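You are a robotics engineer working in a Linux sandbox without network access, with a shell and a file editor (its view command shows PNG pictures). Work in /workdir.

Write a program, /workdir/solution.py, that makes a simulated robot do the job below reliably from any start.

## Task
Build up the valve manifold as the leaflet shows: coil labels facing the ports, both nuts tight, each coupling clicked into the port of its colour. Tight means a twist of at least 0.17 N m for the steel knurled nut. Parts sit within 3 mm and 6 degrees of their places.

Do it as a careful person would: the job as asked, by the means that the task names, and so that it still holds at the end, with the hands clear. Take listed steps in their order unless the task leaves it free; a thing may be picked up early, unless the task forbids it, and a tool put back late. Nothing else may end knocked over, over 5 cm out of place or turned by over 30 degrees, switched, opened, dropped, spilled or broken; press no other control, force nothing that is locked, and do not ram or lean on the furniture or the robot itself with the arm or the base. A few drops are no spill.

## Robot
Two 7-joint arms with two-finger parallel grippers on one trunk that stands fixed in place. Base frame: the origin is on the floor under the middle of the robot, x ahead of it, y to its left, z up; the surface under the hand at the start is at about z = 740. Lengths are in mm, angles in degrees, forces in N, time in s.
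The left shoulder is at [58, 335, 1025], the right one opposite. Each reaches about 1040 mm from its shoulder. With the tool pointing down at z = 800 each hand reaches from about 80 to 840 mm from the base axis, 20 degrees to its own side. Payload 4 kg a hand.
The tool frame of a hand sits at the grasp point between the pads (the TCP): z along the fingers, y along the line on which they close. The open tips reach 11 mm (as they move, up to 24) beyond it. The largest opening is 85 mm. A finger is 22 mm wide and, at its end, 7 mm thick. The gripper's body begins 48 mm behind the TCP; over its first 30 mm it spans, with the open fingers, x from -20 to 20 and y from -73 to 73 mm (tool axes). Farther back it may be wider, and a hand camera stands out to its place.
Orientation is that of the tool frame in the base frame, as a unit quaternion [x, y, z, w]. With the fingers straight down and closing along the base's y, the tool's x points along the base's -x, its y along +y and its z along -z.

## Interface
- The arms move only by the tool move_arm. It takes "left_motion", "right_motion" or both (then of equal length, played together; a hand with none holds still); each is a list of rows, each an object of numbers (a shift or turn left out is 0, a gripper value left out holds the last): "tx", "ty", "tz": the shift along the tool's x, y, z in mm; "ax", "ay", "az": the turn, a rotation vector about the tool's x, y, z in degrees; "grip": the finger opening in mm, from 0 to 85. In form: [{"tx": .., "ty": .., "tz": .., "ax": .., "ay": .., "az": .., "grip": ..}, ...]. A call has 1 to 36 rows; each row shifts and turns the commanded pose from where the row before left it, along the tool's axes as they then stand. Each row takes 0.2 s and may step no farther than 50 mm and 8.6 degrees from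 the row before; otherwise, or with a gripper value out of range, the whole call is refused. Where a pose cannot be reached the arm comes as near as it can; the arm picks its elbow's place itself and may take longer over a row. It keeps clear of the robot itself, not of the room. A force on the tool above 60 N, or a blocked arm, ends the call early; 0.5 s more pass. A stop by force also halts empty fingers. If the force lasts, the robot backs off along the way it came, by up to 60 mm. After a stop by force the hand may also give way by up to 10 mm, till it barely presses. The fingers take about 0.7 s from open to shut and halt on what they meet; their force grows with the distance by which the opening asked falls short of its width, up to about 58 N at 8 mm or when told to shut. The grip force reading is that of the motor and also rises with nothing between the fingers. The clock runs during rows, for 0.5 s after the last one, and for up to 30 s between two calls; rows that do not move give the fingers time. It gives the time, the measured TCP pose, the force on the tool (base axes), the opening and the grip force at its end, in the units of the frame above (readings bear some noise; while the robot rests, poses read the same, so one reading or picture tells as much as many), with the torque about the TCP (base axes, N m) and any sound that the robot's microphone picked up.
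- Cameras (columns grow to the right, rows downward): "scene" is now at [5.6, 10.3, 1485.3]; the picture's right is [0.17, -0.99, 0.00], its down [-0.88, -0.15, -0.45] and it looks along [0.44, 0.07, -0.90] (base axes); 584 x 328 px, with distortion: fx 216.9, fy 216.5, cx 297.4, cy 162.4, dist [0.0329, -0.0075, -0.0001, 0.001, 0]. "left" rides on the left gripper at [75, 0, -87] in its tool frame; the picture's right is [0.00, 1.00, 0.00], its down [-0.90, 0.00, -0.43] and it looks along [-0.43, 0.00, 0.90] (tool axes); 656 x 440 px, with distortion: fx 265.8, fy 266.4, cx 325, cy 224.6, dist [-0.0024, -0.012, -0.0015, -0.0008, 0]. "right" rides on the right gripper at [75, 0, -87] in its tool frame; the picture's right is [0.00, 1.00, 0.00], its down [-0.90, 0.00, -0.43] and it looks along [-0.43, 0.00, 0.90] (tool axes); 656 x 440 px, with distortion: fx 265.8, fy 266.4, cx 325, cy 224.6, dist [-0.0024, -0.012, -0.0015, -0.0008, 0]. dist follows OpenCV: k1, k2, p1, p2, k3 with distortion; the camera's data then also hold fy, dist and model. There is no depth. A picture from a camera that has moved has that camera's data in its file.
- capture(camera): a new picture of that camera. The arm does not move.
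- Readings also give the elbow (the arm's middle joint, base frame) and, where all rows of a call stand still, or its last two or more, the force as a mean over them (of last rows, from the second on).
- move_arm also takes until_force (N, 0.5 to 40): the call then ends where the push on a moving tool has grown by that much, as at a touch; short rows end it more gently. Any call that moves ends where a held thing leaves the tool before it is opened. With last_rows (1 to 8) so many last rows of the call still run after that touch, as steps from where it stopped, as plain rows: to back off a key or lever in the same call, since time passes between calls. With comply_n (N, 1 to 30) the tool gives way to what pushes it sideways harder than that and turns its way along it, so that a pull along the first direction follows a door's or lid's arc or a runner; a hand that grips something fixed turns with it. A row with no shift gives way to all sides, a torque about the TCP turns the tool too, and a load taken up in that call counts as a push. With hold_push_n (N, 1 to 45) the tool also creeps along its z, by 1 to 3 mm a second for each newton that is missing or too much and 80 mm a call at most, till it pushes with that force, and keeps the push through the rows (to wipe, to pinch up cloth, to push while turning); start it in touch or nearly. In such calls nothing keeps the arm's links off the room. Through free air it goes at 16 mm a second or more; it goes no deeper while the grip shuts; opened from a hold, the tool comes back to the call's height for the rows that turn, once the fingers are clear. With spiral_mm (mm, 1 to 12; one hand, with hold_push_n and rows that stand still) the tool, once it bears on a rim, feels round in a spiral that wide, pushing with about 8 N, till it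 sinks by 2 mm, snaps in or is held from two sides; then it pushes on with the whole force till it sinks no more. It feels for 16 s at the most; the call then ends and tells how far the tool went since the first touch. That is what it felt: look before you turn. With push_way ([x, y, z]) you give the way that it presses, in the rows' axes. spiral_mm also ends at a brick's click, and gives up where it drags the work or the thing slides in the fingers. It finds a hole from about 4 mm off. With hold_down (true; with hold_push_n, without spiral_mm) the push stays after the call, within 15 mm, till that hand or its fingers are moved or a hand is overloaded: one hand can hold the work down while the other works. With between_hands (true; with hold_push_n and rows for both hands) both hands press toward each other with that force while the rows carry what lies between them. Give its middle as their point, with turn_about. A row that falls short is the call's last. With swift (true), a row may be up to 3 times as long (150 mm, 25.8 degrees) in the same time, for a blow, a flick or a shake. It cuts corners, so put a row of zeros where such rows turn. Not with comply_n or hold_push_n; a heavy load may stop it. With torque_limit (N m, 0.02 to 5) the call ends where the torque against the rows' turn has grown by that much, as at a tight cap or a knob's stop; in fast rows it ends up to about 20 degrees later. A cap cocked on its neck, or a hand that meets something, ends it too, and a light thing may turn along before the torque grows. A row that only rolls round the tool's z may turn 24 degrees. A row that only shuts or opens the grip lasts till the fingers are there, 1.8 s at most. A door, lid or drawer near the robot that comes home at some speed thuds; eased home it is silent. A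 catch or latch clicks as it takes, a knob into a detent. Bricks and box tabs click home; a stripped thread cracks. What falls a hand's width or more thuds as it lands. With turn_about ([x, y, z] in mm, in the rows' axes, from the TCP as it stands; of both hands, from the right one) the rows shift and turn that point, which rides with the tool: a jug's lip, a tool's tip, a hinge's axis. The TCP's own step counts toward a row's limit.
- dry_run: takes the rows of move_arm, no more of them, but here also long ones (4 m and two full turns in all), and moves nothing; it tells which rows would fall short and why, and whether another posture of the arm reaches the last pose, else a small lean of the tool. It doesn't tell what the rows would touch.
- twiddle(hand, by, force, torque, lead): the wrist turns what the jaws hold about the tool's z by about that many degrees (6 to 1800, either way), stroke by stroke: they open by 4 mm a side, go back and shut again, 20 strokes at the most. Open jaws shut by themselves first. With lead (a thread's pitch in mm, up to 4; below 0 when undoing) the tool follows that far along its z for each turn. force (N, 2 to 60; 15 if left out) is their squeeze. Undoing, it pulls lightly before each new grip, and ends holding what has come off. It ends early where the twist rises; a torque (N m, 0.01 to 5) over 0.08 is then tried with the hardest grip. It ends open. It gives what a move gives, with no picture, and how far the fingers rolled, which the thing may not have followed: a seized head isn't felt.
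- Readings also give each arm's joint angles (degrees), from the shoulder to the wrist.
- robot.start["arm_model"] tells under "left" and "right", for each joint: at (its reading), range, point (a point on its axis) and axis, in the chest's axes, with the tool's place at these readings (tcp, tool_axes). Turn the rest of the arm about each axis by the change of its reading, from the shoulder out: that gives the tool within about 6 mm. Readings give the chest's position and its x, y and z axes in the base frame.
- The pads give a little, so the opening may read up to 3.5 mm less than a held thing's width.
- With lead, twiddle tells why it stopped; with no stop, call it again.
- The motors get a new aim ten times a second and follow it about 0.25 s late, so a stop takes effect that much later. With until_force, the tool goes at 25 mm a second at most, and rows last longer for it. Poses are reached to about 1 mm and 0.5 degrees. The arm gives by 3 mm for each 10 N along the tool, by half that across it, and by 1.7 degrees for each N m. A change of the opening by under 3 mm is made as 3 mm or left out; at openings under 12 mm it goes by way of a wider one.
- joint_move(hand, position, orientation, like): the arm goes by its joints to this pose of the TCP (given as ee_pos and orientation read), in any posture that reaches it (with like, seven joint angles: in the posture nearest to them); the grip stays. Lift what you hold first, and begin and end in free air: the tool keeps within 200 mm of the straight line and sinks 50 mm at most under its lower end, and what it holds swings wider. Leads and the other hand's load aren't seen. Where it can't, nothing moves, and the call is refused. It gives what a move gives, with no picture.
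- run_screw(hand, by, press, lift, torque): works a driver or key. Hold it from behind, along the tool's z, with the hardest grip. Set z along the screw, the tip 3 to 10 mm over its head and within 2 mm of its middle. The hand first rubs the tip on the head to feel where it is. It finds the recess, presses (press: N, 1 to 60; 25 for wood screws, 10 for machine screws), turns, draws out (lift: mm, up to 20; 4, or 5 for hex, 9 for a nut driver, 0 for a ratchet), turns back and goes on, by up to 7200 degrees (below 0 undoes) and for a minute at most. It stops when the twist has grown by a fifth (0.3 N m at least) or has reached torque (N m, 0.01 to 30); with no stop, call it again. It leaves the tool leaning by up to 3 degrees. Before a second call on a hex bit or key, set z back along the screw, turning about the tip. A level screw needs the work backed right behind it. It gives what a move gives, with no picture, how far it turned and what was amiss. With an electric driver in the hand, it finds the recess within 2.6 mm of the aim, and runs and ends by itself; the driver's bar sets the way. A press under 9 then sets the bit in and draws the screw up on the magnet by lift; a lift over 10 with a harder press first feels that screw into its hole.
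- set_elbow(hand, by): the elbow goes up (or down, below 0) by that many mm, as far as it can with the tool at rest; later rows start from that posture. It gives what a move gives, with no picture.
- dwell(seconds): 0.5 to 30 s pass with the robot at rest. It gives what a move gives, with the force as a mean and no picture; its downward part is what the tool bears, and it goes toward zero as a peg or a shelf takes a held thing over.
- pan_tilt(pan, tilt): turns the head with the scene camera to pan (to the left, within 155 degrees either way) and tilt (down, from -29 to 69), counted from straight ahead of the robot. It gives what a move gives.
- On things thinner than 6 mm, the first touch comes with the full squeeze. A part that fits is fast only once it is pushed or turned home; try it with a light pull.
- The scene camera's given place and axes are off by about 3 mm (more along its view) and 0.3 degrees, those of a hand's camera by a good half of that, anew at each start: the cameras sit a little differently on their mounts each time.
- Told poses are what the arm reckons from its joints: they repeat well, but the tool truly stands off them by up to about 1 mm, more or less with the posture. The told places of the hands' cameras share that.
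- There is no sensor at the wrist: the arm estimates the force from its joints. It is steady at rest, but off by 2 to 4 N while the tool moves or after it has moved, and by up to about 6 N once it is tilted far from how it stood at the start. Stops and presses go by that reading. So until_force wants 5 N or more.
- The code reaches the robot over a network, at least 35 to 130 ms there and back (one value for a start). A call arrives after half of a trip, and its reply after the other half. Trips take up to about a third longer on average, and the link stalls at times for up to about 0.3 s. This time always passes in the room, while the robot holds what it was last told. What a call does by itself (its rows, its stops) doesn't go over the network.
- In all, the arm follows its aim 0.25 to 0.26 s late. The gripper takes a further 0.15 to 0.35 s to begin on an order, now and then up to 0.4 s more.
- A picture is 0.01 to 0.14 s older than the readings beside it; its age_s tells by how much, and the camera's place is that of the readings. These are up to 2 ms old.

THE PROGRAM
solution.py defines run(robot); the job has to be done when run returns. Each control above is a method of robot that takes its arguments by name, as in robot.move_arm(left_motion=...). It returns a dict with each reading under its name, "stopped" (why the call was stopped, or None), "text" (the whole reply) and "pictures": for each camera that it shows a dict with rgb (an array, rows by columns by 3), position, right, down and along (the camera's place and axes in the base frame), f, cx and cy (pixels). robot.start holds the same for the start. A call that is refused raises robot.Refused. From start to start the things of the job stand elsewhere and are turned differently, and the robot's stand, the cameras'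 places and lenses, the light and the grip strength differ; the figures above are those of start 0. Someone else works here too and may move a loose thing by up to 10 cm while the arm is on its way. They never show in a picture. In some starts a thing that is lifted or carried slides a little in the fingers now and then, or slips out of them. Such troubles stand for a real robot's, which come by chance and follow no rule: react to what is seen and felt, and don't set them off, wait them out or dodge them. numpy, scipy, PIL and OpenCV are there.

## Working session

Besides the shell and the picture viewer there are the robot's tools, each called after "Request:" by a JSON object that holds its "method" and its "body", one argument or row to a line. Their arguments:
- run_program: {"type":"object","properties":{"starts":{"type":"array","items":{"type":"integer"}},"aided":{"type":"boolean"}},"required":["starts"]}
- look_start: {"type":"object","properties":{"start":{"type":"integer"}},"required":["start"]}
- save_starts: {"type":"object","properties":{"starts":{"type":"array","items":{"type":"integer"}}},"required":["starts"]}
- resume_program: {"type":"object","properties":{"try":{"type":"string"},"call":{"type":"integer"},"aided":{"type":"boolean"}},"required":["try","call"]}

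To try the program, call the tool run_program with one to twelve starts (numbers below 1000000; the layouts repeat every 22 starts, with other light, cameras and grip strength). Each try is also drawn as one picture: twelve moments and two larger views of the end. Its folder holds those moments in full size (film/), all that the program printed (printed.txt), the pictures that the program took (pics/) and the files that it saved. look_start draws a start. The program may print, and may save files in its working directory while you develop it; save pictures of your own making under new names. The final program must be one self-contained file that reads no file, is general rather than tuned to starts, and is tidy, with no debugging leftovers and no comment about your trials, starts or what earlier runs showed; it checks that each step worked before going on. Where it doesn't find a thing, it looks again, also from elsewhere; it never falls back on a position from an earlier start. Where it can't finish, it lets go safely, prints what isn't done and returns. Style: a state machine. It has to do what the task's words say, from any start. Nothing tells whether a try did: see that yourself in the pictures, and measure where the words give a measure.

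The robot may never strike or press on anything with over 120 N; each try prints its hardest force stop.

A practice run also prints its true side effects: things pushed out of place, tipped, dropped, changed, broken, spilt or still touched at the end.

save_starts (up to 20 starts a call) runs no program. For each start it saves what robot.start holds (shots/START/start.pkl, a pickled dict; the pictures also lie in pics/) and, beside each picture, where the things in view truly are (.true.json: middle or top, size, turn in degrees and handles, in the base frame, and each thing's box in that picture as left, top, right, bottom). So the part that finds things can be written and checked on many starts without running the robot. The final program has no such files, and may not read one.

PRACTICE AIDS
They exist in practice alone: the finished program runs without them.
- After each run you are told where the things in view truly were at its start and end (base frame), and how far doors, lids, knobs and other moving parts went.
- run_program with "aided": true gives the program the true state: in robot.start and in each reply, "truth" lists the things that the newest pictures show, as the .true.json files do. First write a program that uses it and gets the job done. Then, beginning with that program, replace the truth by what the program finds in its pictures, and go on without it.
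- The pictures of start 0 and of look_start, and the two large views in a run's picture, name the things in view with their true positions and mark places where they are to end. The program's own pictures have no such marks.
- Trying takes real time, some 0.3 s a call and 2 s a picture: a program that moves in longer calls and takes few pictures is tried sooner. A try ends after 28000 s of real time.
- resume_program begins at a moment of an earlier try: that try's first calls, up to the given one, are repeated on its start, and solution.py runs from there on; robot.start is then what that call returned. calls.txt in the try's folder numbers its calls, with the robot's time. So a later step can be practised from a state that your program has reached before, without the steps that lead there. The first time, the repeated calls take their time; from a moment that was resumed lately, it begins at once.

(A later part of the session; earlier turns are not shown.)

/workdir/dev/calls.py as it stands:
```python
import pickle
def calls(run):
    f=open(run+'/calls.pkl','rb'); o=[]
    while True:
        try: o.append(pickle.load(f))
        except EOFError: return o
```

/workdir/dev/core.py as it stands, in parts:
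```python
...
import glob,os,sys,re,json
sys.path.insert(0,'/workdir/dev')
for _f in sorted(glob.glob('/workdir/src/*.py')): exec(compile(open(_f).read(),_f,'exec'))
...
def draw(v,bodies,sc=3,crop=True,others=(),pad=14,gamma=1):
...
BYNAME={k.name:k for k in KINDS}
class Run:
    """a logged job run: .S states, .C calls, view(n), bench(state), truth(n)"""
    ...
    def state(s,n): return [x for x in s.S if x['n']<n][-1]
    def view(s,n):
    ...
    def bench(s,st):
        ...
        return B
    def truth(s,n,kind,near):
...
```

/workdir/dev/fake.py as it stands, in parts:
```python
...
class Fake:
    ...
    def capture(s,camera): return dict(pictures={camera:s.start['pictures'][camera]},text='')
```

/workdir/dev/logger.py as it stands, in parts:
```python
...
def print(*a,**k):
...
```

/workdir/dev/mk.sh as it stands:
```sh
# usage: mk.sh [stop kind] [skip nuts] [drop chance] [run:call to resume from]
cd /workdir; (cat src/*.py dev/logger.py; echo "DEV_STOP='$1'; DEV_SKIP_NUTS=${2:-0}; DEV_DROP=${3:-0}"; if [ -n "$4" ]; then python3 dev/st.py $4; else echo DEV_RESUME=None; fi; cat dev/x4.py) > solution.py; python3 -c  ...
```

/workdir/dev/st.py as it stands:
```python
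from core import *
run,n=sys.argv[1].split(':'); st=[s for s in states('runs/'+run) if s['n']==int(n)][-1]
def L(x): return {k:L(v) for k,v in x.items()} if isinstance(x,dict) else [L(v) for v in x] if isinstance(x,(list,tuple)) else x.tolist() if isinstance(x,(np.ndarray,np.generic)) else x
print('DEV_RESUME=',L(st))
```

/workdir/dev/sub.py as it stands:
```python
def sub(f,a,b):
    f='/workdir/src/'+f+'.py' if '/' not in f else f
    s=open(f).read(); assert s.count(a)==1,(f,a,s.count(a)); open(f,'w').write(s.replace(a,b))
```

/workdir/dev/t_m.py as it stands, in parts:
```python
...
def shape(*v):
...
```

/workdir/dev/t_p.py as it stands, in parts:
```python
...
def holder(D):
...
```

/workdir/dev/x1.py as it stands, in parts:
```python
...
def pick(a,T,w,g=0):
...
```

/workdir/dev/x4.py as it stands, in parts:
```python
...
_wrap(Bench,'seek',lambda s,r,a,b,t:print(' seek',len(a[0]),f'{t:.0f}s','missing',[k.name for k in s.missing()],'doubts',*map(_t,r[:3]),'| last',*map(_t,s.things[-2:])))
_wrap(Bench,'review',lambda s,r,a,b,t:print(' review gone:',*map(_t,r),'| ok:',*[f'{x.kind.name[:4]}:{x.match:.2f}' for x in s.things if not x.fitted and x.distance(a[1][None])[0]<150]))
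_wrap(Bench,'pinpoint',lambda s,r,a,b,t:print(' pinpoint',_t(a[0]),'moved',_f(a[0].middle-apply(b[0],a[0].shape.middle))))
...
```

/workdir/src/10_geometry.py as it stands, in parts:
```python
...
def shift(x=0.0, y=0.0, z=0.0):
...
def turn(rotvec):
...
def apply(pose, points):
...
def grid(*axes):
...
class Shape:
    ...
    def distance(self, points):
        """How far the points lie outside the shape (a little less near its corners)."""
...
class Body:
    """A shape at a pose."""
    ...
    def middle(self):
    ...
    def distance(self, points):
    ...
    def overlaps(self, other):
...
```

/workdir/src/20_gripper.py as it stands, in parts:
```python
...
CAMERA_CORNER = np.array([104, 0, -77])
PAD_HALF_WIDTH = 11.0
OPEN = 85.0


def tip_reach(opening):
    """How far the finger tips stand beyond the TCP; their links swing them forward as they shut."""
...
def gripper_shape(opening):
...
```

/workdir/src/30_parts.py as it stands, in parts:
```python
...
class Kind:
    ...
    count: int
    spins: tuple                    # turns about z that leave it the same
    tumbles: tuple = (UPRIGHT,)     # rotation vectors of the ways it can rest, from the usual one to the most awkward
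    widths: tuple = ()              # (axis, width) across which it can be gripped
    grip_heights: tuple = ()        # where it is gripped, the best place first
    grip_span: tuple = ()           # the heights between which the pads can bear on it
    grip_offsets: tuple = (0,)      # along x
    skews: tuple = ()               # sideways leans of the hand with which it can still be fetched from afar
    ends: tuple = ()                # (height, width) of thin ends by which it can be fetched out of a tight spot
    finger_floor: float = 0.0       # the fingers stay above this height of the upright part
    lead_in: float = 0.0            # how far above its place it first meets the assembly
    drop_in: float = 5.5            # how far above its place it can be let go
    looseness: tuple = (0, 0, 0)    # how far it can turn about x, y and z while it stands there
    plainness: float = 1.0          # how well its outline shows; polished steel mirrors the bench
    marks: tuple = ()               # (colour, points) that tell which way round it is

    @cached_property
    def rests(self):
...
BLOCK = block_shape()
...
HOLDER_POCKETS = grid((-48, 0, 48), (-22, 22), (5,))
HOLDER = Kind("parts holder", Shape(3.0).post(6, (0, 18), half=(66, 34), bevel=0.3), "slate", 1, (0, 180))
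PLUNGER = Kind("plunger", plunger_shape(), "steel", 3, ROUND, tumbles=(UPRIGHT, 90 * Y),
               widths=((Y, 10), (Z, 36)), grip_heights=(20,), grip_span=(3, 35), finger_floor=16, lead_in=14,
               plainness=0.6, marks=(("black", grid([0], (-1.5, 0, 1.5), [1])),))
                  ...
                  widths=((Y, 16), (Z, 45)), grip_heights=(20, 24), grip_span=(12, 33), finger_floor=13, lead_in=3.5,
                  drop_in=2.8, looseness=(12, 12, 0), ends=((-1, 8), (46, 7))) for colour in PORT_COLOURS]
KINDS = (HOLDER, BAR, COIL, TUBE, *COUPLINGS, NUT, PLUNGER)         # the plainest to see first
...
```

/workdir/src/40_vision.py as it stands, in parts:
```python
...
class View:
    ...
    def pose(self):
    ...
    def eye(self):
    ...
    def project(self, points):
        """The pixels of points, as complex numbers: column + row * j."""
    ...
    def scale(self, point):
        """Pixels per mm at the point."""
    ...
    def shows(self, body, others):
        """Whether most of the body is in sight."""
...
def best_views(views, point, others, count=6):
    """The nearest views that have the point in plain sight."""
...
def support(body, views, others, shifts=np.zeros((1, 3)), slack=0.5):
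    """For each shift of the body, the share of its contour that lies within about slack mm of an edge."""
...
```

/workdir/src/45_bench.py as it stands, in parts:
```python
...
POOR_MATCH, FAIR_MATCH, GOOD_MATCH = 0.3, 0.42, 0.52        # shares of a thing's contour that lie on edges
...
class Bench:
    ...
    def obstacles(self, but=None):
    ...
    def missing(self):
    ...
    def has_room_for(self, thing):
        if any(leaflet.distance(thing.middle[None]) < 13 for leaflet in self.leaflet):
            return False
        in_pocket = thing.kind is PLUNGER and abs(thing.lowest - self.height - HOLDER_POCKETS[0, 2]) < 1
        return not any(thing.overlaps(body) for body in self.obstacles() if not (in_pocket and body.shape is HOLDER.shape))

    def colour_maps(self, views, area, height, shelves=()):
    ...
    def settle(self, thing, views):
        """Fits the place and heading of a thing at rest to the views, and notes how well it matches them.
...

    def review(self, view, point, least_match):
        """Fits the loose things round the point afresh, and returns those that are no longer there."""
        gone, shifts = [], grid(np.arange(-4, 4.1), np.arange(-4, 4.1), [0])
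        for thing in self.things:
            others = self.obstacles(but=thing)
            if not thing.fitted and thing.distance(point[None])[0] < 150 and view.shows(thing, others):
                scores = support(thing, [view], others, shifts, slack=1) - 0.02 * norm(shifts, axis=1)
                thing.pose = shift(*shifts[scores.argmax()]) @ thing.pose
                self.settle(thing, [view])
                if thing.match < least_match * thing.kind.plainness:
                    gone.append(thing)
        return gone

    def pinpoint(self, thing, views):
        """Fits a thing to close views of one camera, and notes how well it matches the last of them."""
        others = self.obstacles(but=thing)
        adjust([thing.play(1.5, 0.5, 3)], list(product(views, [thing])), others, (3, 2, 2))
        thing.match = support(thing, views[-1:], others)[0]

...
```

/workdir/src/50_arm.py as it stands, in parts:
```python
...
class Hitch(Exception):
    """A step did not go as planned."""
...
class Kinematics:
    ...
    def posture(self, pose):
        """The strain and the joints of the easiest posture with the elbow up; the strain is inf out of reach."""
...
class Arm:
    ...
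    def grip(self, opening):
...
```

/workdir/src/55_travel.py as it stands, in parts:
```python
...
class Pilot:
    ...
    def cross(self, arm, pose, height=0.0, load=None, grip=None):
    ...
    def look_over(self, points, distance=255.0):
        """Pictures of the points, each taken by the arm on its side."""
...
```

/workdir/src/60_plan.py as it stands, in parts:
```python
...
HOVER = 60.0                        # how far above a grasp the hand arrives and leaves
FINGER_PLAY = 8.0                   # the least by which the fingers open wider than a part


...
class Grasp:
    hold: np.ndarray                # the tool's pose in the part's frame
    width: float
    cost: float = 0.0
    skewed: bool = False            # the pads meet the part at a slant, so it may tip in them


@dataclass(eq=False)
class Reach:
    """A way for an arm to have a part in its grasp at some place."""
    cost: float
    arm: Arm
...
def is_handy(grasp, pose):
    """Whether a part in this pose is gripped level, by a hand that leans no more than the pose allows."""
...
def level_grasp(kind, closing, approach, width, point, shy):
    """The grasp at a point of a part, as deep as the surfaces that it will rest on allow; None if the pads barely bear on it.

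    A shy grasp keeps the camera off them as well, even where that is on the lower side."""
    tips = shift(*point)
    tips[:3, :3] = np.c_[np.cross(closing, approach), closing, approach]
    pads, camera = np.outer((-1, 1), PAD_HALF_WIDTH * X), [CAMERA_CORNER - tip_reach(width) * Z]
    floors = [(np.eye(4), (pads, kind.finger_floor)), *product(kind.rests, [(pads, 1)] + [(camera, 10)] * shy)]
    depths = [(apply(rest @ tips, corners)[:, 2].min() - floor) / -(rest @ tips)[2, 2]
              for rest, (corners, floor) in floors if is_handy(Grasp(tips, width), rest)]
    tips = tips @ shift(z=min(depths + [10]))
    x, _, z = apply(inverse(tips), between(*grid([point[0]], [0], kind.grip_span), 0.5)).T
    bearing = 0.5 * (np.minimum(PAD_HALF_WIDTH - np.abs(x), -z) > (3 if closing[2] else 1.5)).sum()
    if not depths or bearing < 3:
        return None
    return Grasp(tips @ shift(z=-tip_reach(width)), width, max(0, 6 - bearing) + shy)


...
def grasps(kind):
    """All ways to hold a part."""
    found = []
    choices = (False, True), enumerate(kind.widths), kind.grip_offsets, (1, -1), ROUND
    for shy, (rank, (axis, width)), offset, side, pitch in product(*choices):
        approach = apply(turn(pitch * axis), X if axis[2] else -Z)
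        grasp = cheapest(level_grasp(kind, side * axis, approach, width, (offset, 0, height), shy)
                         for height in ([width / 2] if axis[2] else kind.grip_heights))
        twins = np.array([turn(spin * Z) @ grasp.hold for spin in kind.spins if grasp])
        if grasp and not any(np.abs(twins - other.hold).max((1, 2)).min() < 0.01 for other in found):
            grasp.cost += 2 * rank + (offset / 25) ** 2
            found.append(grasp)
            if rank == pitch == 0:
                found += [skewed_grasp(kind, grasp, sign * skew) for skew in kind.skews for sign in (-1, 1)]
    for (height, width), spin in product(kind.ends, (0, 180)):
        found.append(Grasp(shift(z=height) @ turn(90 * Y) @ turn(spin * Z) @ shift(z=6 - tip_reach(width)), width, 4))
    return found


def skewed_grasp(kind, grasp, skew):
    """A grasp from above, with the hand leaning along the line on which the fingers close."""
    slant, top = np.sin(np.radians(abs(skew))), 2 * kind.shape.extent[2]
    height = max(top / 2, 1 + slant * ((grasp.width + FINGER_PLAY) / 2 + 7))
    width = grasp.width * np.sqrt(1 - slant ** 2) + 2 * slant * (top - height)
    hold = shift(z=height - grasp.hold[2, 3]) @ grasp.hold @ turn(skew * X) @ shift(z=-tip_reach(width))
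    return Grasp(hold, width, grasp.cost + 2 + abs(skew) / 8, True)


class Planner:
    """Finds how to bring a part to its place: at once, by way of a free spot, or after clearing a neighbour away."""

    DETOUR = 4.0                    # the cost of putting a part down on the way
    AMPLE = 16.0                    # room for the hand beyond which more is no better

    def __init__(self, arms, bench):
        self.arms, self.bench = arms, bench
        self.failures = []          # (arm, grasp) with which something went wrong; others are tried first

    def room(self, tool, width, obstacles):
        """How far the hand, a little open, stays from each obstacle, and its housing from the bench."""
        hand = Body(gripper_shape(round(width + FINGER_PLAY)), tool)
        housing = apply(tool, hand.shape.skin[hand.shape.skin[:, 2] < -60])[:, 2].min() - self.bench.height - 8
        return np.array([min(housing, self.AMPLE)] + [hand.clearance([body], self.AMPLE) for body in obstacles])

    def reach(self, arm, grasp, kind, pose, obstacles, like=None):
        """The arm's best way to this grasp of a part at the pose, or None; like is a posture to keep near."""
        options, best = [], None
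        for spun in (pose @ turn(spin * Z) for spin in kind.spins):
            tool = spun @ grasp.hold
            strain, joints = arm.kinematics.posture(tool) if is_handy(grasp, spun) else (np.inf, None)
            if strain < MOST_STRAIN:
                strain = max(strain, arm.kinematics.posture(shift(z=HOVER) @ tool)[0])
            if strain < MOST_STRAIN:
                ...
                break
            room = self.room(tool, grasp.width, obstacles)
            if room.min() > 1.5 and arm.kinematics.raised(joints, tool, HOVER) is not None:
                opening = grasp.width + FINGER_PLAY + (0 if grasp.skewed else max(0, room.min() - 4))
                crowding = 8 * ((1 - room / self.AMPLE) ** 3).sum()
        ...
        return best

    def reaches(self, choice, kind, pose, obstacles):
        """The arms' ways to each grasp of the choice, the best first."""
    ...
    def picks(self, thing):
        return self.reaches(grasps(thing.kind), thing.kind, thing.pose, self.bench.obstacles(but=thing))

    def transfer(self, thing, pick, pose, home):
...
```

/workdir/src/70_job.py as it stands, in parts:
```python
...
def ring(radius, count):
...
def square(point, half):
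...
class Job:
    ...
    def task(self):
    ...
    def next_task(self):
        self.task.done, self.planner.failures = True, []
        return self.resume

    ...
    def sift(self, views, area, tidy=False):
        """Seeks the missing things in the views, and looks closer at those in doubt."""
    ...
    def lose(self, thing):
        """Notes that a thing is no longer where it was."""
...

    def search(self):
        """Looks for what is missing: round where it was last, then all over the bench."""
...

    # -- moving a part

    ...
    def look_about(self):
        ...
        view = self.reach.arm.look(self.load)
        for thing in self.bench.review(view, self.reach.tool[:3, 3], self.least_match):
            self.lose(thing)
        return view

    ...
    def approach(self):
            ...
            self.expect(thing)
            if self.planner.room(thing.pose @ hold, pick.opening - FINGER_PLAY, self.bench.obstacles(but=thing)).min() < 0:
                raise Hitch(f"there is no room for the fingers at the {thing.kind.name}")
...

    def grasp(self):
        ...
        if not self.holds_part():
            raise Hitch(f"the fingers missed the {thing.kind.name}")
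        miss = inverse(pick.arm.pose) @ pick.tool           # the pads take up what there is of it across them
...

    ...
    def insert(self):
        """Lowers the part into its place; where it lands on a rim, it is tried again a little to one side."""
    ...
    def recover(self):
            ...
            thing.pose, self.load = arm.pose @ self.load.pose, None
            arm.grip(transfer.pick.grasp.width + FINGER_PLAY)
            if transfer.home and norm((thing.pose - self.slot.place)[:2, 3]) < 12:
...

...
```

```bash
cd /workdir && cat > dev/at.py <<'EOF'
# usage: at.py "run:fromcall:x,y,z:halfsize" ... -> view/a.png, the two nearest clear views of each point
from core import *
cols=[]
for a in sys.argv[1:]:
    run,n,p,h=a.split(':'); R=Run(run); p=np.array(eval(p),float); V=[R.view(c) for c in R.caps if c>=int(n)][:12] if 0 else [R.view(c) for c in [c for c in R.caps if c>=int(n)][:12]]
    ims=[]
    for v in (best_views(V,p,(),2)*2)[:2]:
        c=v.project(p); r=int(float(h)*v.scale(p)); im=cv2.getRectSubPix(v.rgb[...,::-1].copy(),(2*r,2*r),(float(c.real),float(c.imag))); ims.append(cv2.resize(im,(320,320),interpolation=cv2.INTER_CUBIC))
    cols.append(np.vstack(ims))
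cv2.imwrite('view/a.png',np.hstack(cols))
EOF
python3 dev/at.py 019_start102:446:600,150,748:90 019_start104:75:555,-57,745:80 019_start105:479:483,-404,748:170 019_start103:300:594,-114,779:70
```

```text
(no output)
```

View /workdir/view/a.png

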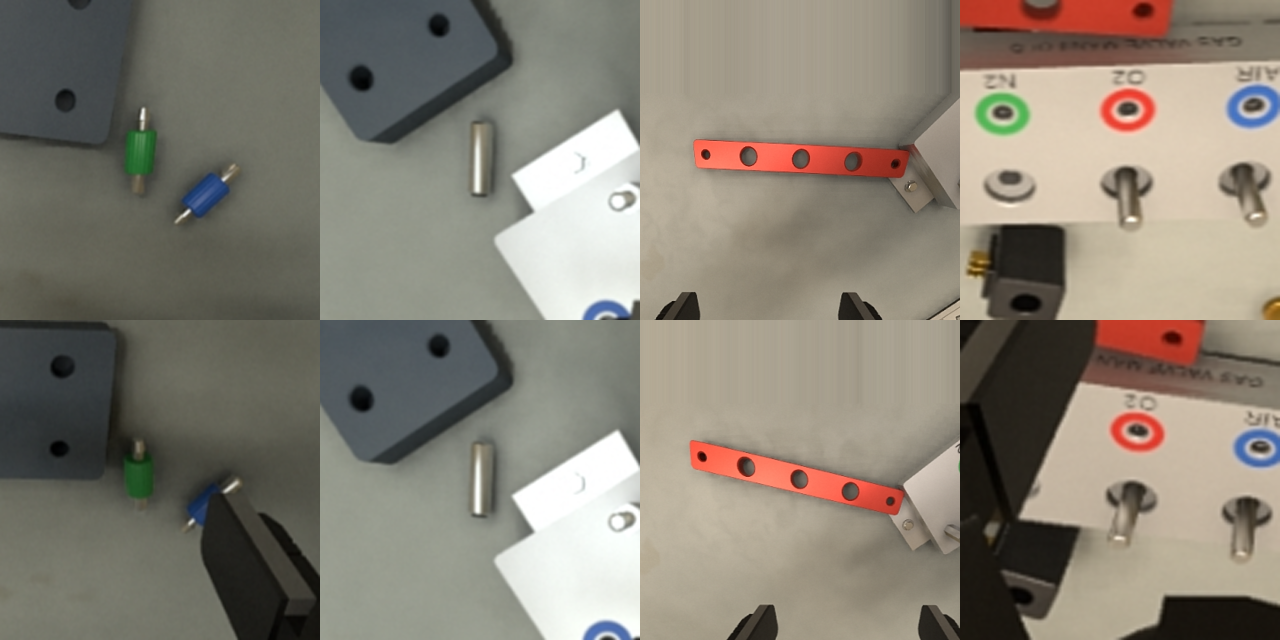

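```bash
cd /workdir
grep -B1 -m1 "review gone: plunger" runs/019_start105/log.txt | cut -c1-100; grep -h "review gone: [a-z]" runs/019*/log.txt runs/017*/log.txt | sed 's/| ok.*//' | head -20; cat > dev/t_x.py <<'EOF'
from core import *
R=Run('019_start105'); n=int(re.findall(r'#(\d+) capture.*\n review gone: plunger',open('runs/019_start105/log.txt').read())[0]); st=R.state(n); B=R.bench(st); t=min(B.things,key=lambda t:norm(t.middle[:2]-(500,140)))
ns=[n]+[c for c in R.caps if 115<c<127][-3:]
for c in ns: v=R.view(c); print(c,support(t,[v],B.obstacles(t),slack=1),v.shows(t,B.obstacles(t)))
cv2.imwrite('view/a.png',np.hstack([cv2.resize(draw(R.view(c),[t],sc=300,pad=30,others=B.obstacles(t)),(300,300)) for c in ns]))
EOF
python3 dev/t_x.py
```

```text
   #96 capture left pic36
 review gone: plunger[500.5,145.7,758.9]/0:0.13 | ok: part:0.91 core:0.82 gree:0.64 plun:0.13
 review gone: blue coupling[469.4,-142.4,748.4]/90:0.00 
 review gone: nut[438.4,-122.9,749.2]/0:0.00 
 review gone: plunger[500.5,145.7,758.9]/0:0.13 
 review gone: green coupling[433.9,73.9,748.1]/90:0.13 
 review gone: red coupling[361.0,41.9,748.1]/90:0.24 
 review gone: green coupling[652.5,166.0,748.6]/90:0.22 
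 review gone: green coupling[458.9,30.2,747.8]/90:0.23 
 review gone: green coupling[543.6,23.1,747.7]/90:0.00 
 review gone: red coupling[384.4,49.1,747.9]/90:0.15 
96 [0.54] True
120 [0.59] True
122 [0.53] True
126 [0.] False
```

```bash
cd /workdir && cat > dev/t_x.py <<'EOF'
from core import *
ims=[]
for run in sorted(glob.glob('runs/01[79]*')):
    L=re.findall(r'#(\d+) capture.*\n review gone: ([a-z ]+)(\[.*?\])\S*:([0-9.]+)',open(run+'/log.txt').read())
    if not L: continue
    R=Run(run)
    for n,k,p,m in L:
        n=int(n); st=R.state(n); B=R.bench(st); t=min([t for t in B.things if t.kind.name==k],key=lambda t:norm(t.middle-eval(p)),default=None); v=R.view(n)
        if t is None or st['state']=='put_down': T=R.truth(n,BYNAME[k],eval(p)); print(run,n,st['state'],p,T and (T['centre'],T['yaw'])); continue
        T=R.truth(n,t.kind,t.middle); print(run,n,st['state'],k,t.middle.round(),m,T and T['centre'],support(t,[v],B.obstacles(t)))
        if T and norm(t.middle-T['centre'])<4:
            a=draw(v,[t],sc=300,pad=20,others=B.obstacles(t)); B.review(v,t.middle,.3); ims+=[cv2.resize(x,(300,300)) for x in (a,draw(v,[t],sc=300,pad=20,others=B.obstacles(t)))]
cv2.imwrite('view/a.png',np.hstack(ims))
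EOF
python3 dev/t_x.py
```

```text
runs/017_start11 186 approach green coupling [653. 166. 749.] 0.22 [642.0, 169.0, 748.0] [0.21]
runs/017_start18 392 put_down [458.9,30.2,747.8] ([452.0, 36.0, 748.0], 150.0)
runs/017_start5 328 approach green coupling [543.  22. 748.] 0.00 [469.0, -24.0, 748.0] [0.]
runs/017_start7 477 put_down [384.4,49.1,747.9] ([385.0, 65.0, 748.0], 90.0)
runs/019_start101 382 approach blue coupling [ 469. -142.  748.] 0.00 [-78.0, 301.0, 8.0] [0.]
runs/019_start102 302 approach nut [ 439. -123.  749.] 0.00 [376.0, -66.0, 748.0] [0.]
runs/019_start105 96 approach plunger [500. 140. 759.] 0.13 [500.0, 140.0, 758.0] [0.49]
runs/019_start107 317 put_down [433.9,73.9,748.1] ([425.0, 93.0, 748.0], 120.0)
runs/019_start107 544 put_down [361.0,41.9,748.1] ([366.0, 35.0, 748.0], -60.0)
```

```bash
cd /workdir && cat > /tmp/e7.py <<'EOF'
import sys; sys.path.insert(0,'/workdir/dev')
from sub import sub
# pinches
sub('30_parts','''    ends: tuple = ()                # (height, width) of thin ends by which it can be fetched out of a tight spot
''','')
sub('30_parts',''', ends=((-1, 8), (46, 7)))''',')')
sub('60_plan','''    for (height, width), spin in product(kind.ends, (0, 180)):
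        found.append(Grasp(shift(z=height) @ turn(90 * Y) @ turn(spin * Z) @ shift(z=6 - tip_reach(width)), width, 4))
''','')
sub('60_plan','''FINGER_PLAY = 8.0                   # the least by which the fingers open wider than a part
''','')
sub('60_plan','''so it may tip in them
''','''so it may tip in them
    play: float = 8.0               # the least by which the fingers open wider than the part

    @cached_property
    def tips(self):
        return self.hold @ shift(z=tip_reach(self.width))
''')
sub('60_plan','(grasp.width + FINGER_PLAY) / 2','(grasp.width + grasp.play) / 2')
sub('60_plan','''    pads, camera = np.outer((-1, 1), PAD_HALF_WIDTH * X), [CAMERA_CORNER - tip_reach(width) * Z]
    floors = [(np.eye(4), (pads, kind.finger_floor)), *product(kind.rests, [(pads, 1)] + [(camera, 10)] * shy)]
''','''    camera = [CAMERA_CORNER - tip_reach(width) * Z]
    floors = [(np.eye(4), (PAD_CORNERS, kind.finger_floor)), *product(kind.rests, [(PAD_CORNERS, 1)] + [(camera, 10)] * shy)]
''')
sub('20_gripper','''PAD_HALF_WIDTH = 11.0
''','''PAD_HALF_WIDTH = 11.0
PAD_CORNERS = np.outer((-1, 1), PAD_HALF_WIDTH * X)                   # from the middle of the tips
''')
sub('60_plan','''class Planner:''','''def girth(shape, tips, half_width):
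    """How wide a shape is between the pads, within so far of their middle line."""
    points = grid(np.linspace(-half_width, half_width, 7), np.arange(0, 30, 0.25), np.arange(-24, -2, 1.5))
    return 2 * points[shape.distance(apply(tips, points)) < 0.4, 1].max(initial=0)


def pinches(thing):
    """Grasps off the middle, with the fingers barely open, by which a thing can be fetched out of a tight spot."""
    kind, up = thing.kind, thing.pose[2, :3]
    for grasp in grasps(kind):
        stances = [turn(spin * Z) @ grasp.tips for spin in kind.spins if is_handy(grasp, thing.pose @ turn(spin * Z))]
        if stances and not grasp.skewed:
            stance = min(stances, key=lambda tips: tips[:3, 2] @ up)
            for side, rise in product(np.linspace(-0.9, 0.9, 9), (0, 8)):
                tips = shift(*side * kind.shape.reach * np.cross(stance[:3, 1], up) + rise * up) @ stance
                inner, width = girth(kind.shape, tips, 5), girth(kind.shape, tips, PAD_HALF_WIDTH + 1)
                if inner > max(5, width - 1.5):
                    yield Grasp(tips @ shift(z=-tip_reach(width)), width, grasp.cost + 4 * side ** 2 + rise / 8, play=4)


class Planner:''')
sub('60_plan','''    def room(self, tool, width, obstacles):
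        """How far the hand, a little open, stays from each obstacle, and its housing from the bench."""
        hand = Body(gripper_shape(round(width + FINGER_PLAY)), tool)''','''    def room(self, tool, opening, obstacles):
        """How far the hand stays from each obstacle, and its housing from the bench."""
        hand = Body(gripper_shape(round(opening)), tool)''')
sub('60_plan','''        options, best = [], None
        for spun in (pose @ turn(spin * Z) for spin in kind.spins):
            tool = spun @ grasp.hold
            strain, joints = arm.kinematics.posture(tool) if is_handy(grasp, spun) else (np.inf, None)
''','''        options, best, floor = [], None, Body(kind.shape, pose).lowest
        for spun in (pose @ turn(spin * Z) for spin in kind.spins):
            if not is_handy(grasp, spun) or apply(spun @ grasp.tips, PAD_CORNERS)[:, 2].min() < floor:
                continue
            tool = spun @ grasp.hold
            strain, joints = arm.kinematics.posture(tool)
''')
sub('60_plan','''            room = self.room(tool, grasp.width, obstacles)
            if room.min() > 1.5 and''','''            room = self.room(tool, grasp.width + grasp.play, obstacles)
            if room.min() > (grasp.play - 2) / 4 and''')
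sub('60_plan','grasp.width + FINGER_PLAY + (0','grasp.width + grasp.play + (0')
sub('60_plan','''        return self.reaches(grasps(thing.kind), thing.kind, thing.pose, self.bench.obstacles(but=thing))
''','''        setting = thing.kind, thing.pose, self.bench.obstacles(but=thing)
        return self.reaches(grasps(thing.kind), *setting) or self.reaches(pinches(thing), *setting)
''')
sub('70_job','''self.planner.room(thing.pose @ hold, pick.opening - FINGER_PLAY, self.bench.obstacles(but=thing)).min() < 0:''','''self.planner.room(shift(z=2) @ thing.pose @ hold, pick.opening, self.bench.obstacles(but=thing)).min() < -1:''')
sub('70_job','''arm.grip(transfer.pick.grasp.width + FINGER_PLAY)''','''arm.grip(min(transfer.pick.opening, transfer.put.opening))''')
# clutter after a miss
sub('70_job','''            raise Hitch(f"the fingers missed''','''            self.bench.clutter += [copy(thing)] * (pick.arm.opening < 3)
            raise Hitch(f"the fingers missed''')
sub('70_job','''        self.task.done, self.planner.failures = True, []
''','''        self.task.done, self.planner.failures, self.bench.clutter = True, [], []
''')
# leaning on the foot
sub('45_bench','''        if any(leaflet.distance(thing.middle[None]) < 13 for leaflet in self.leaflet):
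            return False
        in_pocket = thing.kind is PLUNGER and abs(thing.lowest - self.height - HOLDER_POCKETS[0, 2]) < 1
        return not any(thing.overlaps(body) for body in self.obstacles() if not (in_pocket and body.shape is HOLDER.shape))
''','''        """Whether a thing can be there. It may lean on the manifold's foot, and a plunger may stand in the holder."""
        if any(leaflet.distance(thing.middle[None]) < 13 for leaflet in self.leaflet):
            return False
        in_pocket = thing.kind is PLUNGER and abs(thing.lowest - self.height - HOLDER_POCKETS[0, 2]) < 1
        rises = {BLOCK: 8, HOLDER.shape: 13 * in_pocket}
        return not any(Body(thing.shape, shift(z=rises.get(body.shape, 0)) @ thing.pose).overlaps(body) for body in self.obstacles())
''')
s=open('/workdir/src/45_bench.py').read()
a=s.index('    def review('); b=s.index('    def pinpoint(')
s=s[:a]+'''    def review(self, views, area, least_match):
        """Fits the loose things in the area afresh, and returns those that are no longer there."""
        gone, shifts = [], grid(np.arange(-4, 4.1), np.arange(-4, 4.1), [0])
        for thing in self.things:
            if thing.fitted or norm(np.clip(thing.middle[:2], *area) - thing.middle[:2]) > thing.shape.reach:
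                continue
            others = self.obstacles(but=thing)
            near = [view for view in best_views(views, thing.middle, (), 4) if view.shows(thing, others)]
            if near:
                before = support(thing, near, others)[0], thing.pose
                scores = support(thing, near, others, shifts, slack=1) - 0.02 * norm(shifts, axis=1)
                thing.pose = shift(*shifts[scores.argmax()]) @ thing.pose
                self.settle(thing, near)
                if thing.match < before[0] - 0.05:
                    thing.match, thing.pose = before
                if thing.match < least_match * thing.kind.plainness:
                    gone.append(thing)
        return gone

'''+s[b:]
open('/workdir/src/45_bench.py','w').write(s)
s=open('/workdir/src/70_job.py').read()
a=s.index('    def search('); b=s.index('    # -- moving a part')
s=s[:a]+'''    def review(self, views, area, least_match):
        for thing in self.bench.review(views, area, least_match):
            self.lose(thing)

    def search(self):
        """Looks for what is missing: round where it was last, then all over the bench. It may have knocked other things."""
        bench = self.bench
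        if self.gone:
            last = np.r_[self.gone.pop().middle[:2], bench.height]
            points, area, then = last + ring(80, 5), square(last, 200), self.search
        else:
            (near, right), (far, left) = area = bench.area
            points = grid(np.linspace(near + 90, far - 90, 5), np.linspace(right + 70, left - 70, 7), [bench.height])
            points, then = points + ring(40, 5)[self.task.hitches % 5], self.resume
        if bench.missing():
            views = self.pilot.look_over(points, 235)
            self.review(views, area, FAIR_MATCH)
            self.sift(views, area)
        return then

'''+s[b:]
open('/workdir/src/70_job.py','w').write(s)
sub('70_job','''        for thing in self.bench.review(view, self.reach.tool[:3, 3], self.least_match):
            self.lose(thing)
''','''        self.review([view], square(self.reach.tool[:3, 3], 125), self.least_match)
''')
sub('/workdir/dev/x4.py',"and x.distance(a[1][None])[0]<150","and norm(x.middle[:2]-np.mean(a[1],0))<150")
EOF
python3 /tmp/e7.py; grep -n FINGER_PLAY src/*; (timeout 560 python3 dev/t_drop.py "[0,5,9,12]" 1 20 > /tmp/a.txt 2>&1 & timeout 560 python3 dev/t_drop.py "[2,11,20,21]" 2 20 > /tmp/b.txt 2>&1; wait); cat /tmp/a.txt /tmp/b.txt
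```

```text
done 264
20 ok coil 6 rest 3  [  12. -160.  -14.] h-163 cl2 12s coi coi>0 coi *>3 *>1 *>0 cla>0 *
20 FAIL coil 6 rest 4  [124. -73. -12.] h1 cl14 8s coi coi red>0 cla>0
21 FAIL plunger 0 rest 1  [-80. -59. -25.] h110 cl2 9s plu plu nut>0 coi>0
21 FAIL clamp bar 9 rest 0  [ 83.   9. -24.] h0 cl11 29s blu>0 gre>0
done 353
```

```bash
cd /workdir && cat > /tmp/e8.py <<'EOF'
import sys; sys.path.insert(0,'/workdir/dev')
from sub import sub
sub('70_job','''    def review(self, views, area, least_match):
        for thing in self.bench.review(views, area, least_match):
            self.lose(thing)

''','')
sub('70_job','''            self.review(views, area, FAIR_MATCH)''','''            bench.review(views, area, FAIR_MATCH)''')
sub('70_job','''        self.review([view],''','''        self.gone += self.bench.review([view],''')
sub('45_bench','and returns those that are no longer there."""','and strikes off and returns those that are no longer there."""')
sub('45_bench','''                    gone.append(thing)
        return gone''','''                    gone.append(thing)
        self.things = [thing for thing in self.things if thing not in gone]
        return gone''')
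EOF
python3 /tmp/e8.py; (timeout 560 python3 dev/t_plan.py "[0,2,3,5,7,9]" > /tmp/a.txt 2>&1 & timeout 560 python3 dev/t_plan.py "[10,11,12,18,20,21]" > /tmp/b.txt 2>&1; wait); cat /tmp/a.txt /tmp/b.txt | sed -E 's/ [a-z]{3}:[lr][0-9/]*\([^)]*\)//g' | cut -c1-250; bash dev/mk.sh none 1 0.25
```

```text
{'parts holder': 0, 'clamp bar': 65, 'coil': 101, 'core tube': 33, 'green coupling': 27, 'red coupling': 27, 'blue coupling': 27, 'nut': 31, 'plunger': 21}
0 28 blu>:l(0.3,0.2)
2 27 red>:r15/15(1.8,0.4) blu>:l(10.8,0.1) gre>:r(0.6,0.2)
3 36 cla>:r15/15(0.7,0.4) red>:l(4.6,2.2)
5 22 red>:l15/0(2.5,2.1)
7 26 cor>:l(0.1,0.0) cla>:r(3.1,0.8) red>:r(0.6,0.3)
9 28 blu>:r(2.6,2.1)
{'parts holder': 0, 'clamp bar': 65, 'coil': 101, 'core tube': 33, 'green coupling': 27, 'red coupling': 27, 'blue coupling': 27, 'nut': 31, 'plunger': 21}
10 37 gre>:r30/30(5.1,3.2) red>:r15/0(3.0,2.3)
11 25 cla>:r(2.0,0.1)
12 36 gre>:l3(3.7,2.5) red>:l15/15(0.6,0.6) blu>:r30/30(1.5,1.5)
18 26 plu>:l(0.4,0.2) cla>:r15/15(3.5,3.0) gre>:l15/15(0.5,0.4)
20 29 cla>:r(2.2,0.2) coi>:r45/45(5.4,3.1) blu>:l30/30(1.7,1.4)
21 29 plu>:l(0.1,0.1) nut>:r(3.4,0.1) cla>S:r12/12(6.1,3.9) red>:r(0.6,0.0) blu>:l30/30(4.3,1.4)
```

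Request:
{"method": "run_program", "body": {
  "starts": [111,114,116,118,112,122],
  "aided": true
}}

```text
start 111: the program ran to its end; ended at 2975 s after 1817 calls; force stops 0; side effects: none; picture: runs/020_start111/film.png
truly, at the start (base frame, mm): valve plunger middle [739.0, 188.0, 758.0], turned -39.0 degrees; brass core tube middle [678.0, 122.0, 765.0], turned 19.0 degrees; black solenoid coil middle [681.0, -342.0, 758.0], turned 12.0 degrees; valve plunger middle [627.0, 181.0, 758.0], turned 164.0 degrees; brass core tube middle [439.0, -85.0, 765.0], turned -50.0 degrees; black solenoid coil middle [754.0, -127.0, 758.0], turned 137.0 degrees; valve plunger middle [456.0, -140.0, 758.0], turned -70.0 degrees; brass core tube middle [500.0, -137.0, 765.0], turned 81.0 degrees; black solenoid coil middle [583.0, -298.0, 758.0], turned 32.0 degrees; red clamp bar middle [672.0, -18.0, 746.0], turned 82.0 degrees; blue outlet coupling middle [373.0, 105.0, 748.0], turned -112.0 degrees; red outlet coupling middle [454.0, -212.0, 748.0], turned 5.0 degrees; green outlet coupling middle [531.0, -16.0, 748.0], turned -115.0 degrees; steel knurled nut middle [755.0, 29.0, 748.0], turned 171.0 degrees; steel knurled nut middle [646.0, -455.0, 748.0], turned 73.0 degrees; valve parts holder middle [555.0, 145.0, 749.0], turned -90.0 degrees
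truly, at the end (base frame, mm): brass core tube middle [617.0, -165.0, 790.0], turned -26.0 degrees; black solenoid coil middle [624.0, -56.0, 788.0], turned -90.0 degrees; brass core tube middle [616.0, -110.0, 790.0], turned -61.0 degrees; black solenoid coil middle [624.0, -165.0, 788.0], turned -90.0 degrees; black solenoid coil middle [623.0, -110.0, 788.0], turned -89.0 degrees; red clamp bar middle [617.0, -110.0, 812.0], turned 90.0 degrees; blue outlet coupling middle [373.0, 105.0, 748.0], turned -112.0 degrees; red outlet coupling middle [579.0, -75.0, 778.0], turned 147.0 degrees; green outlet coupling middle [573.0, -164.0, 781.0], turned 124.0 degrees; steel knurled nut middle [617.0, -208.0, 832.0], turned 170.0 degrees; steel knurled nut middle [617.0, -12.0, 832.0], turned 117.0 degrees; valve parts holder middle [555.0, 145.0, 749.0], turned -90.0 degrees
tasks left 5 hitches 19

start 114: the program ran to its end; ended at 2829 s after 1691 calls; force stops 0; side effects: none; picture: runs/020_start114/film.png
truly, at the start (base frame, mm): valve plunger middle [399.0, 75.0, 758.0], turned -153.0 degrees; brass core tube middle [664.0, -59.0, 765.0], turned 48.0 degrees; black solenoid coil middle [657.0, -387.0, 758.0], turned 118.0 degrees; valve plunger middle [676.0, -264.0, 758.0], turned -19.0 degrees; brass core tube middle [473.0, -162.0, 765.0], turned 158.0 degrees; black solenoid coil middle [777.0, -440.0, 758.0], turned -15.0 degrees; valve plunger middle [525.0, 160.0, 758.0], turned 131.0 degrees; brass core tube middle [623.0, 199.0, 765.0], turned -32.0 degrees; black solenoid coil middle [413.0, -288.0, 758.0], turned 13.0 degrees; red clamp bar middle [710.0, -230.0, 746.0], turned -90.0 degrees; blue outlet coupling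 middle [479.0, -277.0, 748.0], turned -62.0 degrees; red outlet coupling middle [519.0, -137.0, 748.0], turned 69.0 degrees; green outlet coupling middle [419.0, -101.0, 748.0], turned -180.0 degrees; steel knurled nut middle [655.0, -508.0, 748.0], turned 158.0 degrees; steel knurled nut middle [724.0, -370.0, 748.0], turned 79.0 degrees; valve parts holder middle [555.0, 45.0, 749.0], turned -90.0 degrees
truly, at the end (base frame, mm): brass core tube middle [617.0, -157.0, 790.0], turned 49.0 degrees; black solenoid coil middle [624.0, -157.0, 788.0], turned -90.0 degrees; black solenoid coil middle [830.0, -416.0, 760.0], turned 133.0 degrees; brass core tube middle [617.0, -264.0, 790.0], turned 90.0 degrees; black solenoid coil middle [624.0, -210.0, 788.0], turned -90.0 degrees; red clamp bar middle [710.0, -230.0, 746.0], turned -90.0 degrees; blue outlet coupling middle [479.0, -277.0, 748.0], turned -62.0 degrees; red outlet coupling middle [519.0, -137.0, 748.0], turned 69.0 degrees; green outlet coupling middle [419.0, -101.0, 748.0], turned -180.0 degrees; steel knurled nut middle [655.0, -508.0, 748.0], turned 158.0 degrees; steel knurled nut middle [724.0, -370.0, 748.0], turned 79.0 degrees; valve parts holder middle [555.0, 45.0, 749.0], turned -90.0 degrees
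tasks left 15 hitches 15

start 116: the program ran to its end; ended at 1896 s after 1040 calls; force stops 0; side effects: none; picture: runs/020_start116/film.png
truly, at the start (base frame, mm): valve plunger middle [544.0, -38.0, 758.0], turned -55.0 degrees; brass core tube middle [714.0, 10.0, 765.0], turned 127.0 degrees; black solenoid coil middle [719.0, -442.0, 758.0], turned -170.0 degrees; valve plunger middle [510.0, 35.0, 758.0], turned 67.0 degrees; brass core tube middle [349.0, 162.0, 765.0], turned -162.0 degrees; black solenoid coil middle [420.0, -384.0, 758.0], turned 169.0 degrees; valve plunger middle [649.0, 82.0, 758.0], turned -23.0 degrees; brass core tube middle [705.0, -157.0, 765.0], turned 152.0 degrees; black solenoid coil middle [674.0, -286.0, 758.0], turned 52.0 degrees; red clamp bar middle [415.0, -67.0, 746.0], turned 106.0 degrees; blue outlet coupling middle [715.0, 158.0, 748.0], turned 66.0 degrees; red outlet coupling middle [664.0, -105.0, 748.0], turned -37.0 degrees; green outlet coupling middle [663.0, -45.0, 748.0], turned -111.0 degrees; steel knurled nut middle [557.0, -327.0, 748.0], turned -175.0 degrees; steel knurled nut middle [381.0, -233.0, 748.0], turned 129.0 degrees; valve parts holder middle [555.0, 145.0, 749.0], turned -90.0 degrees
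truly, at the end (base frame, mm): brass core tube middle [617.0, -110.0, 790.0], turned 141.0 degrees; black solenoid coil middle [623.0, -56.0, 788.0], turned -90.0 degrees; brass core tube middle [616.0, -164.0, 790.0], turned 91.0 degrees; black solenoid coil middle [623.0, -164.0, 788.0], turned -90.0 degrees; brass core tube middle [617.0, -56.0, 790.0], turned 166.0 degrees; black solenoid coil middle [623.0, -110.0, 788.0], turned -90.0 degrees; red clamp bar middle [616.0, -111.0, 812.0], turned 90.0 degrees; blue outlet coupling middle [573.0, -56.0, 781.0], turned 180.0 degrees; red outlet coupling middle [573.0, -109.0, 781.0], turned -34.0 degrees; green outlet coupling middle [573.0, -165.0, 781.0], turned -119.0 degrees; steel knurled nut middle [617.0, -12.0, 832.0], turned -144.0 degrees; steel knurled nut middle [617.0, -208.0, 832.0], turned 170.0 degrees; valve parts holder middle [555.0, 145.0, 749.0], turned -90.0 degrees
tasks left 0 hitches 15

start 118: the program ran to its end; ended at 1725 s after 987 calls; force stops 0; side effects: none; picture: runs/020_start118/film.png
truly, at the start (base frame, mm): valve plunger middle [434.0, 35.0, 758.0], turned 26.0 degrees; brass core tube middle [636.0, 191.0, 765.0], turned -40.0 degrees; black solenoid coil middle [386.0, -61.0, 758.0], turned 24.0 degrees; brass core tube middle [444.0, -42.0, 765.0], turned 51.0 degrees; black solenoid coil middle [748.0, -393.0, 758.0], turned 21.0 degrees; valve plunger middle [622.0, 320.0, 758.0], turned 79.0 degrees; brass core tube middle [751.0, 157.0, 765.0], turned 154.0 degrees; black solenoid coil middle [593.0, -294.0, 758.0], turned 10.0 degrees; red clamp bar middle [719.0, -118.0, 746.0], turned 91.0 degrees; blue outlet coupling middle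 [396.0, 223.0, 748.0], turned -171.0 degrees; red outlet coupling middle [437.0, 302.0, 748.0], turned -29.0 degrees; green outlet coupling middle [507.0, 53.0, 748.0], turned -140.0 degrees; steel knurled nut middle [673.0, -166.0, 748.0], turned -11.0 degrees; steel knurled nut middle [675.0, 51.0, 748.0], turned -165.0 degrees; valve parts holder middle [555.0, 195.0, 749.0], turned -90.0 degrees; manifold leaflet middle [921.0, -136.0, 873.0], turned -92.0 degrees
truly, at the end (base frame, mm): brass core tube middle [617.0, -6.0, 790.0], turned -74.0 degrees; black solenoid coil middle [623.0, -6.0, 788.0], turned -90.0 degrees; valve plunger middle [558.0, 65.0, 748.0], turned 78.0 degrees; brass core tube middle [617.0, -60.0, 790.0], turned 51.0 degrees; black solenoid coil middle [624.0, -114.0, 788.0], turned -89.0 degrees; brass core tube middle [617.0, -114.0, 790.0], turned 139.0 degrees; black solenoid coil middle [623.0, -60.0, 788.0], turned -90.0 degrees; red clamp bar middle [618.0, -60.0, 812.0], turned 90.0 degrees; blue outlet coupling middle [573.0, -6.0, 781.0], turned 177.0 degrees; red outlet coupling middle [573.0, -60.0, 781.0], turned 169.0 degrees; green outlet coupling middle [573.0, -114.0, 781.0], turned -100.0 degrees; steel knurled nut middle [617.0, -158.0, 832.0], turned 41.0 degrees; steel knurled nut middle [617.0, 38.0, 832.0], turned -180.0 degrees; valve parts holder middle [555.0, 195.0, 749.0], turned -90.0 degrees
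tasks left 0 hitches 13

start 112: the program ran to its end; ended at 1059 s after 602 calls; force stops 0; side effects: none; picture: runs/020_start112/film.png
truly, at the start (base frame, mm): valve plunger middle [792.0, -33.0, 758.0], turned -159.0 degrees; brass core tube middle [757.0, -125.0, 765.0], turned 73.0 degrees; black solenoid coil middle [602.0, -415.0, 758.0], turned -43.0 degrees; valve plunger middle [550.0, 169.0, 758.0], turned 108.0 degrees; brass core tube middle [630.0, 78.0, 765.0], turned -169.0 degrees; black solenoid coil middle [743.0, -458.0, 758.0], turned -71.0 degrees; valve plunger middle [464.0, -72.0, 758.0], turned 137.0 degrees; brass core tube middle [820.0, 108.0, 765.0], turned -74.0 degrees; black solenoid coil middle [754.0, -324.0, 758.0], turned 57.0 degrees; red clamp bar middle [438.0, -212.0, 746.0], turned 128.0 degrees; blue outlet coupling middle [604.0, -36.0, 748.0], turned -98.0 degrees; red outlet coupling middle [668.0, -218.0, 748.0], turned -40.0 degrees; green outlet coupling middle [698.0, -45.0, 748.0], turned 54.0 degrees; steel knurled nut middle [340.0, -419.0, 748.0], turned 57.0 degrees; steel knurled nut middle [757.0, -173.0, 748.0], turned -52.0 degrees; valve parts holder middle [555.0, 45.0, 749.0], turned -90.0 degrees
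truly, at the end (base frame, mm): brass core tube middle [617.0, -156.0, 790.0], turned 47.0 degrees; black solenoid coil middle [624.0, -156.0, 788.0], turned -90.0 degrees; brass core tube middle [617.0, -210.0, 790.0], turned 146.0 degrees; black solenoid coil middle [624.0, -210.0, 788.0], turned -90.0 degrees; brass core tube middle [617.0, -264.0, 790.0], turned -120.0 degrees; black solenoid coil middle [624.0, -264.0, 788.0], turned -90.0 degrees; red clamp bar middle [617.0, -209.0, 812.0], turned 90.0 degrees; blue outlet coupling middle [573.0, -156.0, 781.0], turned 79.0 degrees; red outlet coupling middle [573.0, -210.0, 781.0], turned -101.0 degrees; green outlet coupling middle [574.0, -264.0, 781.0], turned 164.0 degrees; steel knurled nut middle [617.0, -308.0, 832.0], turned 26.0 degrees; steel knurled nut middle [617.0, -112.0, 832.0], turned -52.0 degrees; valve parts holder middle [555.0, 45.0, 749.0], turned -90.0 degrees
tasks left 0 hitches 4

start 122: the program ran to its end; ended at 1219 s after 717 calls; force stops 0; side effects: none; picture: runs/020_start122/film.png
truly, at the start (base frame, mm): valve plunger middle [688.0, 46.0, 758.0], turned -21.0 degrees; brass core tube middle [768.0, -142.0, 765.0], turned 89.0 degrees; black solenoid coil middle [592.0, -499.0, 758.0], turned 20.0 degrees; valve plunger middle [559.0, -131.0, 758.0], turned 116.0 degrees; brass core tube middle [507.0, -30.0, 765.0], turned 56.0 degrees; black solenoid coil middle [397.0, -481.0, 758.0], turned -58.0 degrees; valve plunger middle [685.0, 11.0, 758.0], turned -84.0 degrees; brass core tube middle [822.0, 125.0, 765.0], turned 160.0 degrees; black solenoid coil middle [526.0, -249.0, 758.0], turned -32.0 degrees; red clamp bar middle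 [431.0, -132.0, 746.0], turned 147.0 degrees; blue outlet coupling middle [781.0, -28.0, 748.0], turned -103.0 degrees; red outlet coupling middle [752.0, 122.0, 748.0], turned 136.0 degrees; green outlet coupling middle [831.0, 42.0, 748.0], turned 77.0 degrees; steel knurled nut middle [695.0, -379.0, 748.0], turned -11.0 degrees; steel knurled nut middle [741.0, -189.0, 748.0], turned 106.0 degrees; valve parts holder middle [605.0, 45.0, 749.0], turned -90.0 degrees
truly, at the end (base frame, mm): brass core tube middle [667.0, -210.0, 790.0], turned 89.0 degrees; black solenoid coil middle [673.0, -210.0, 788.0], turned -90.0 degrees; brass core tube middle [667.0, -156.0, 790.0], turned 26.0 degrees; black solenoid coil middle [674.0, -264.0, 788.0], turned -90.0 degrees; brass core tube middle [667.0, -264.0, 790.0], turned 115.0 degrees; black solenoid coil middle [674.0, -156.0, 788.0], turned -90.0 degrees; red clamp bar middle [668.0, -210.0, 812.0], turned 90.0 degrees; blue outlet coupling middle [623.0, -156.0, 781.0], turned -121.0 degrees; red outlet coupling middle [623.0, -210.0, 781.0], turned -101.0 degrees; green outlet coupling middle [623.0, -264.0, 781.0], turned 146.0 degrees; steel knurled nut middle [667.0, -112.0, 832.0], turned -26.0 degrees; steel knurled nut middle [667.0, -308.0, 832.0], turned 61.0 degrees; valve parts holder middle [605.0, 45.0, 749.0], turned -90.0 degrees
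tasks left 0 hitches 4
```

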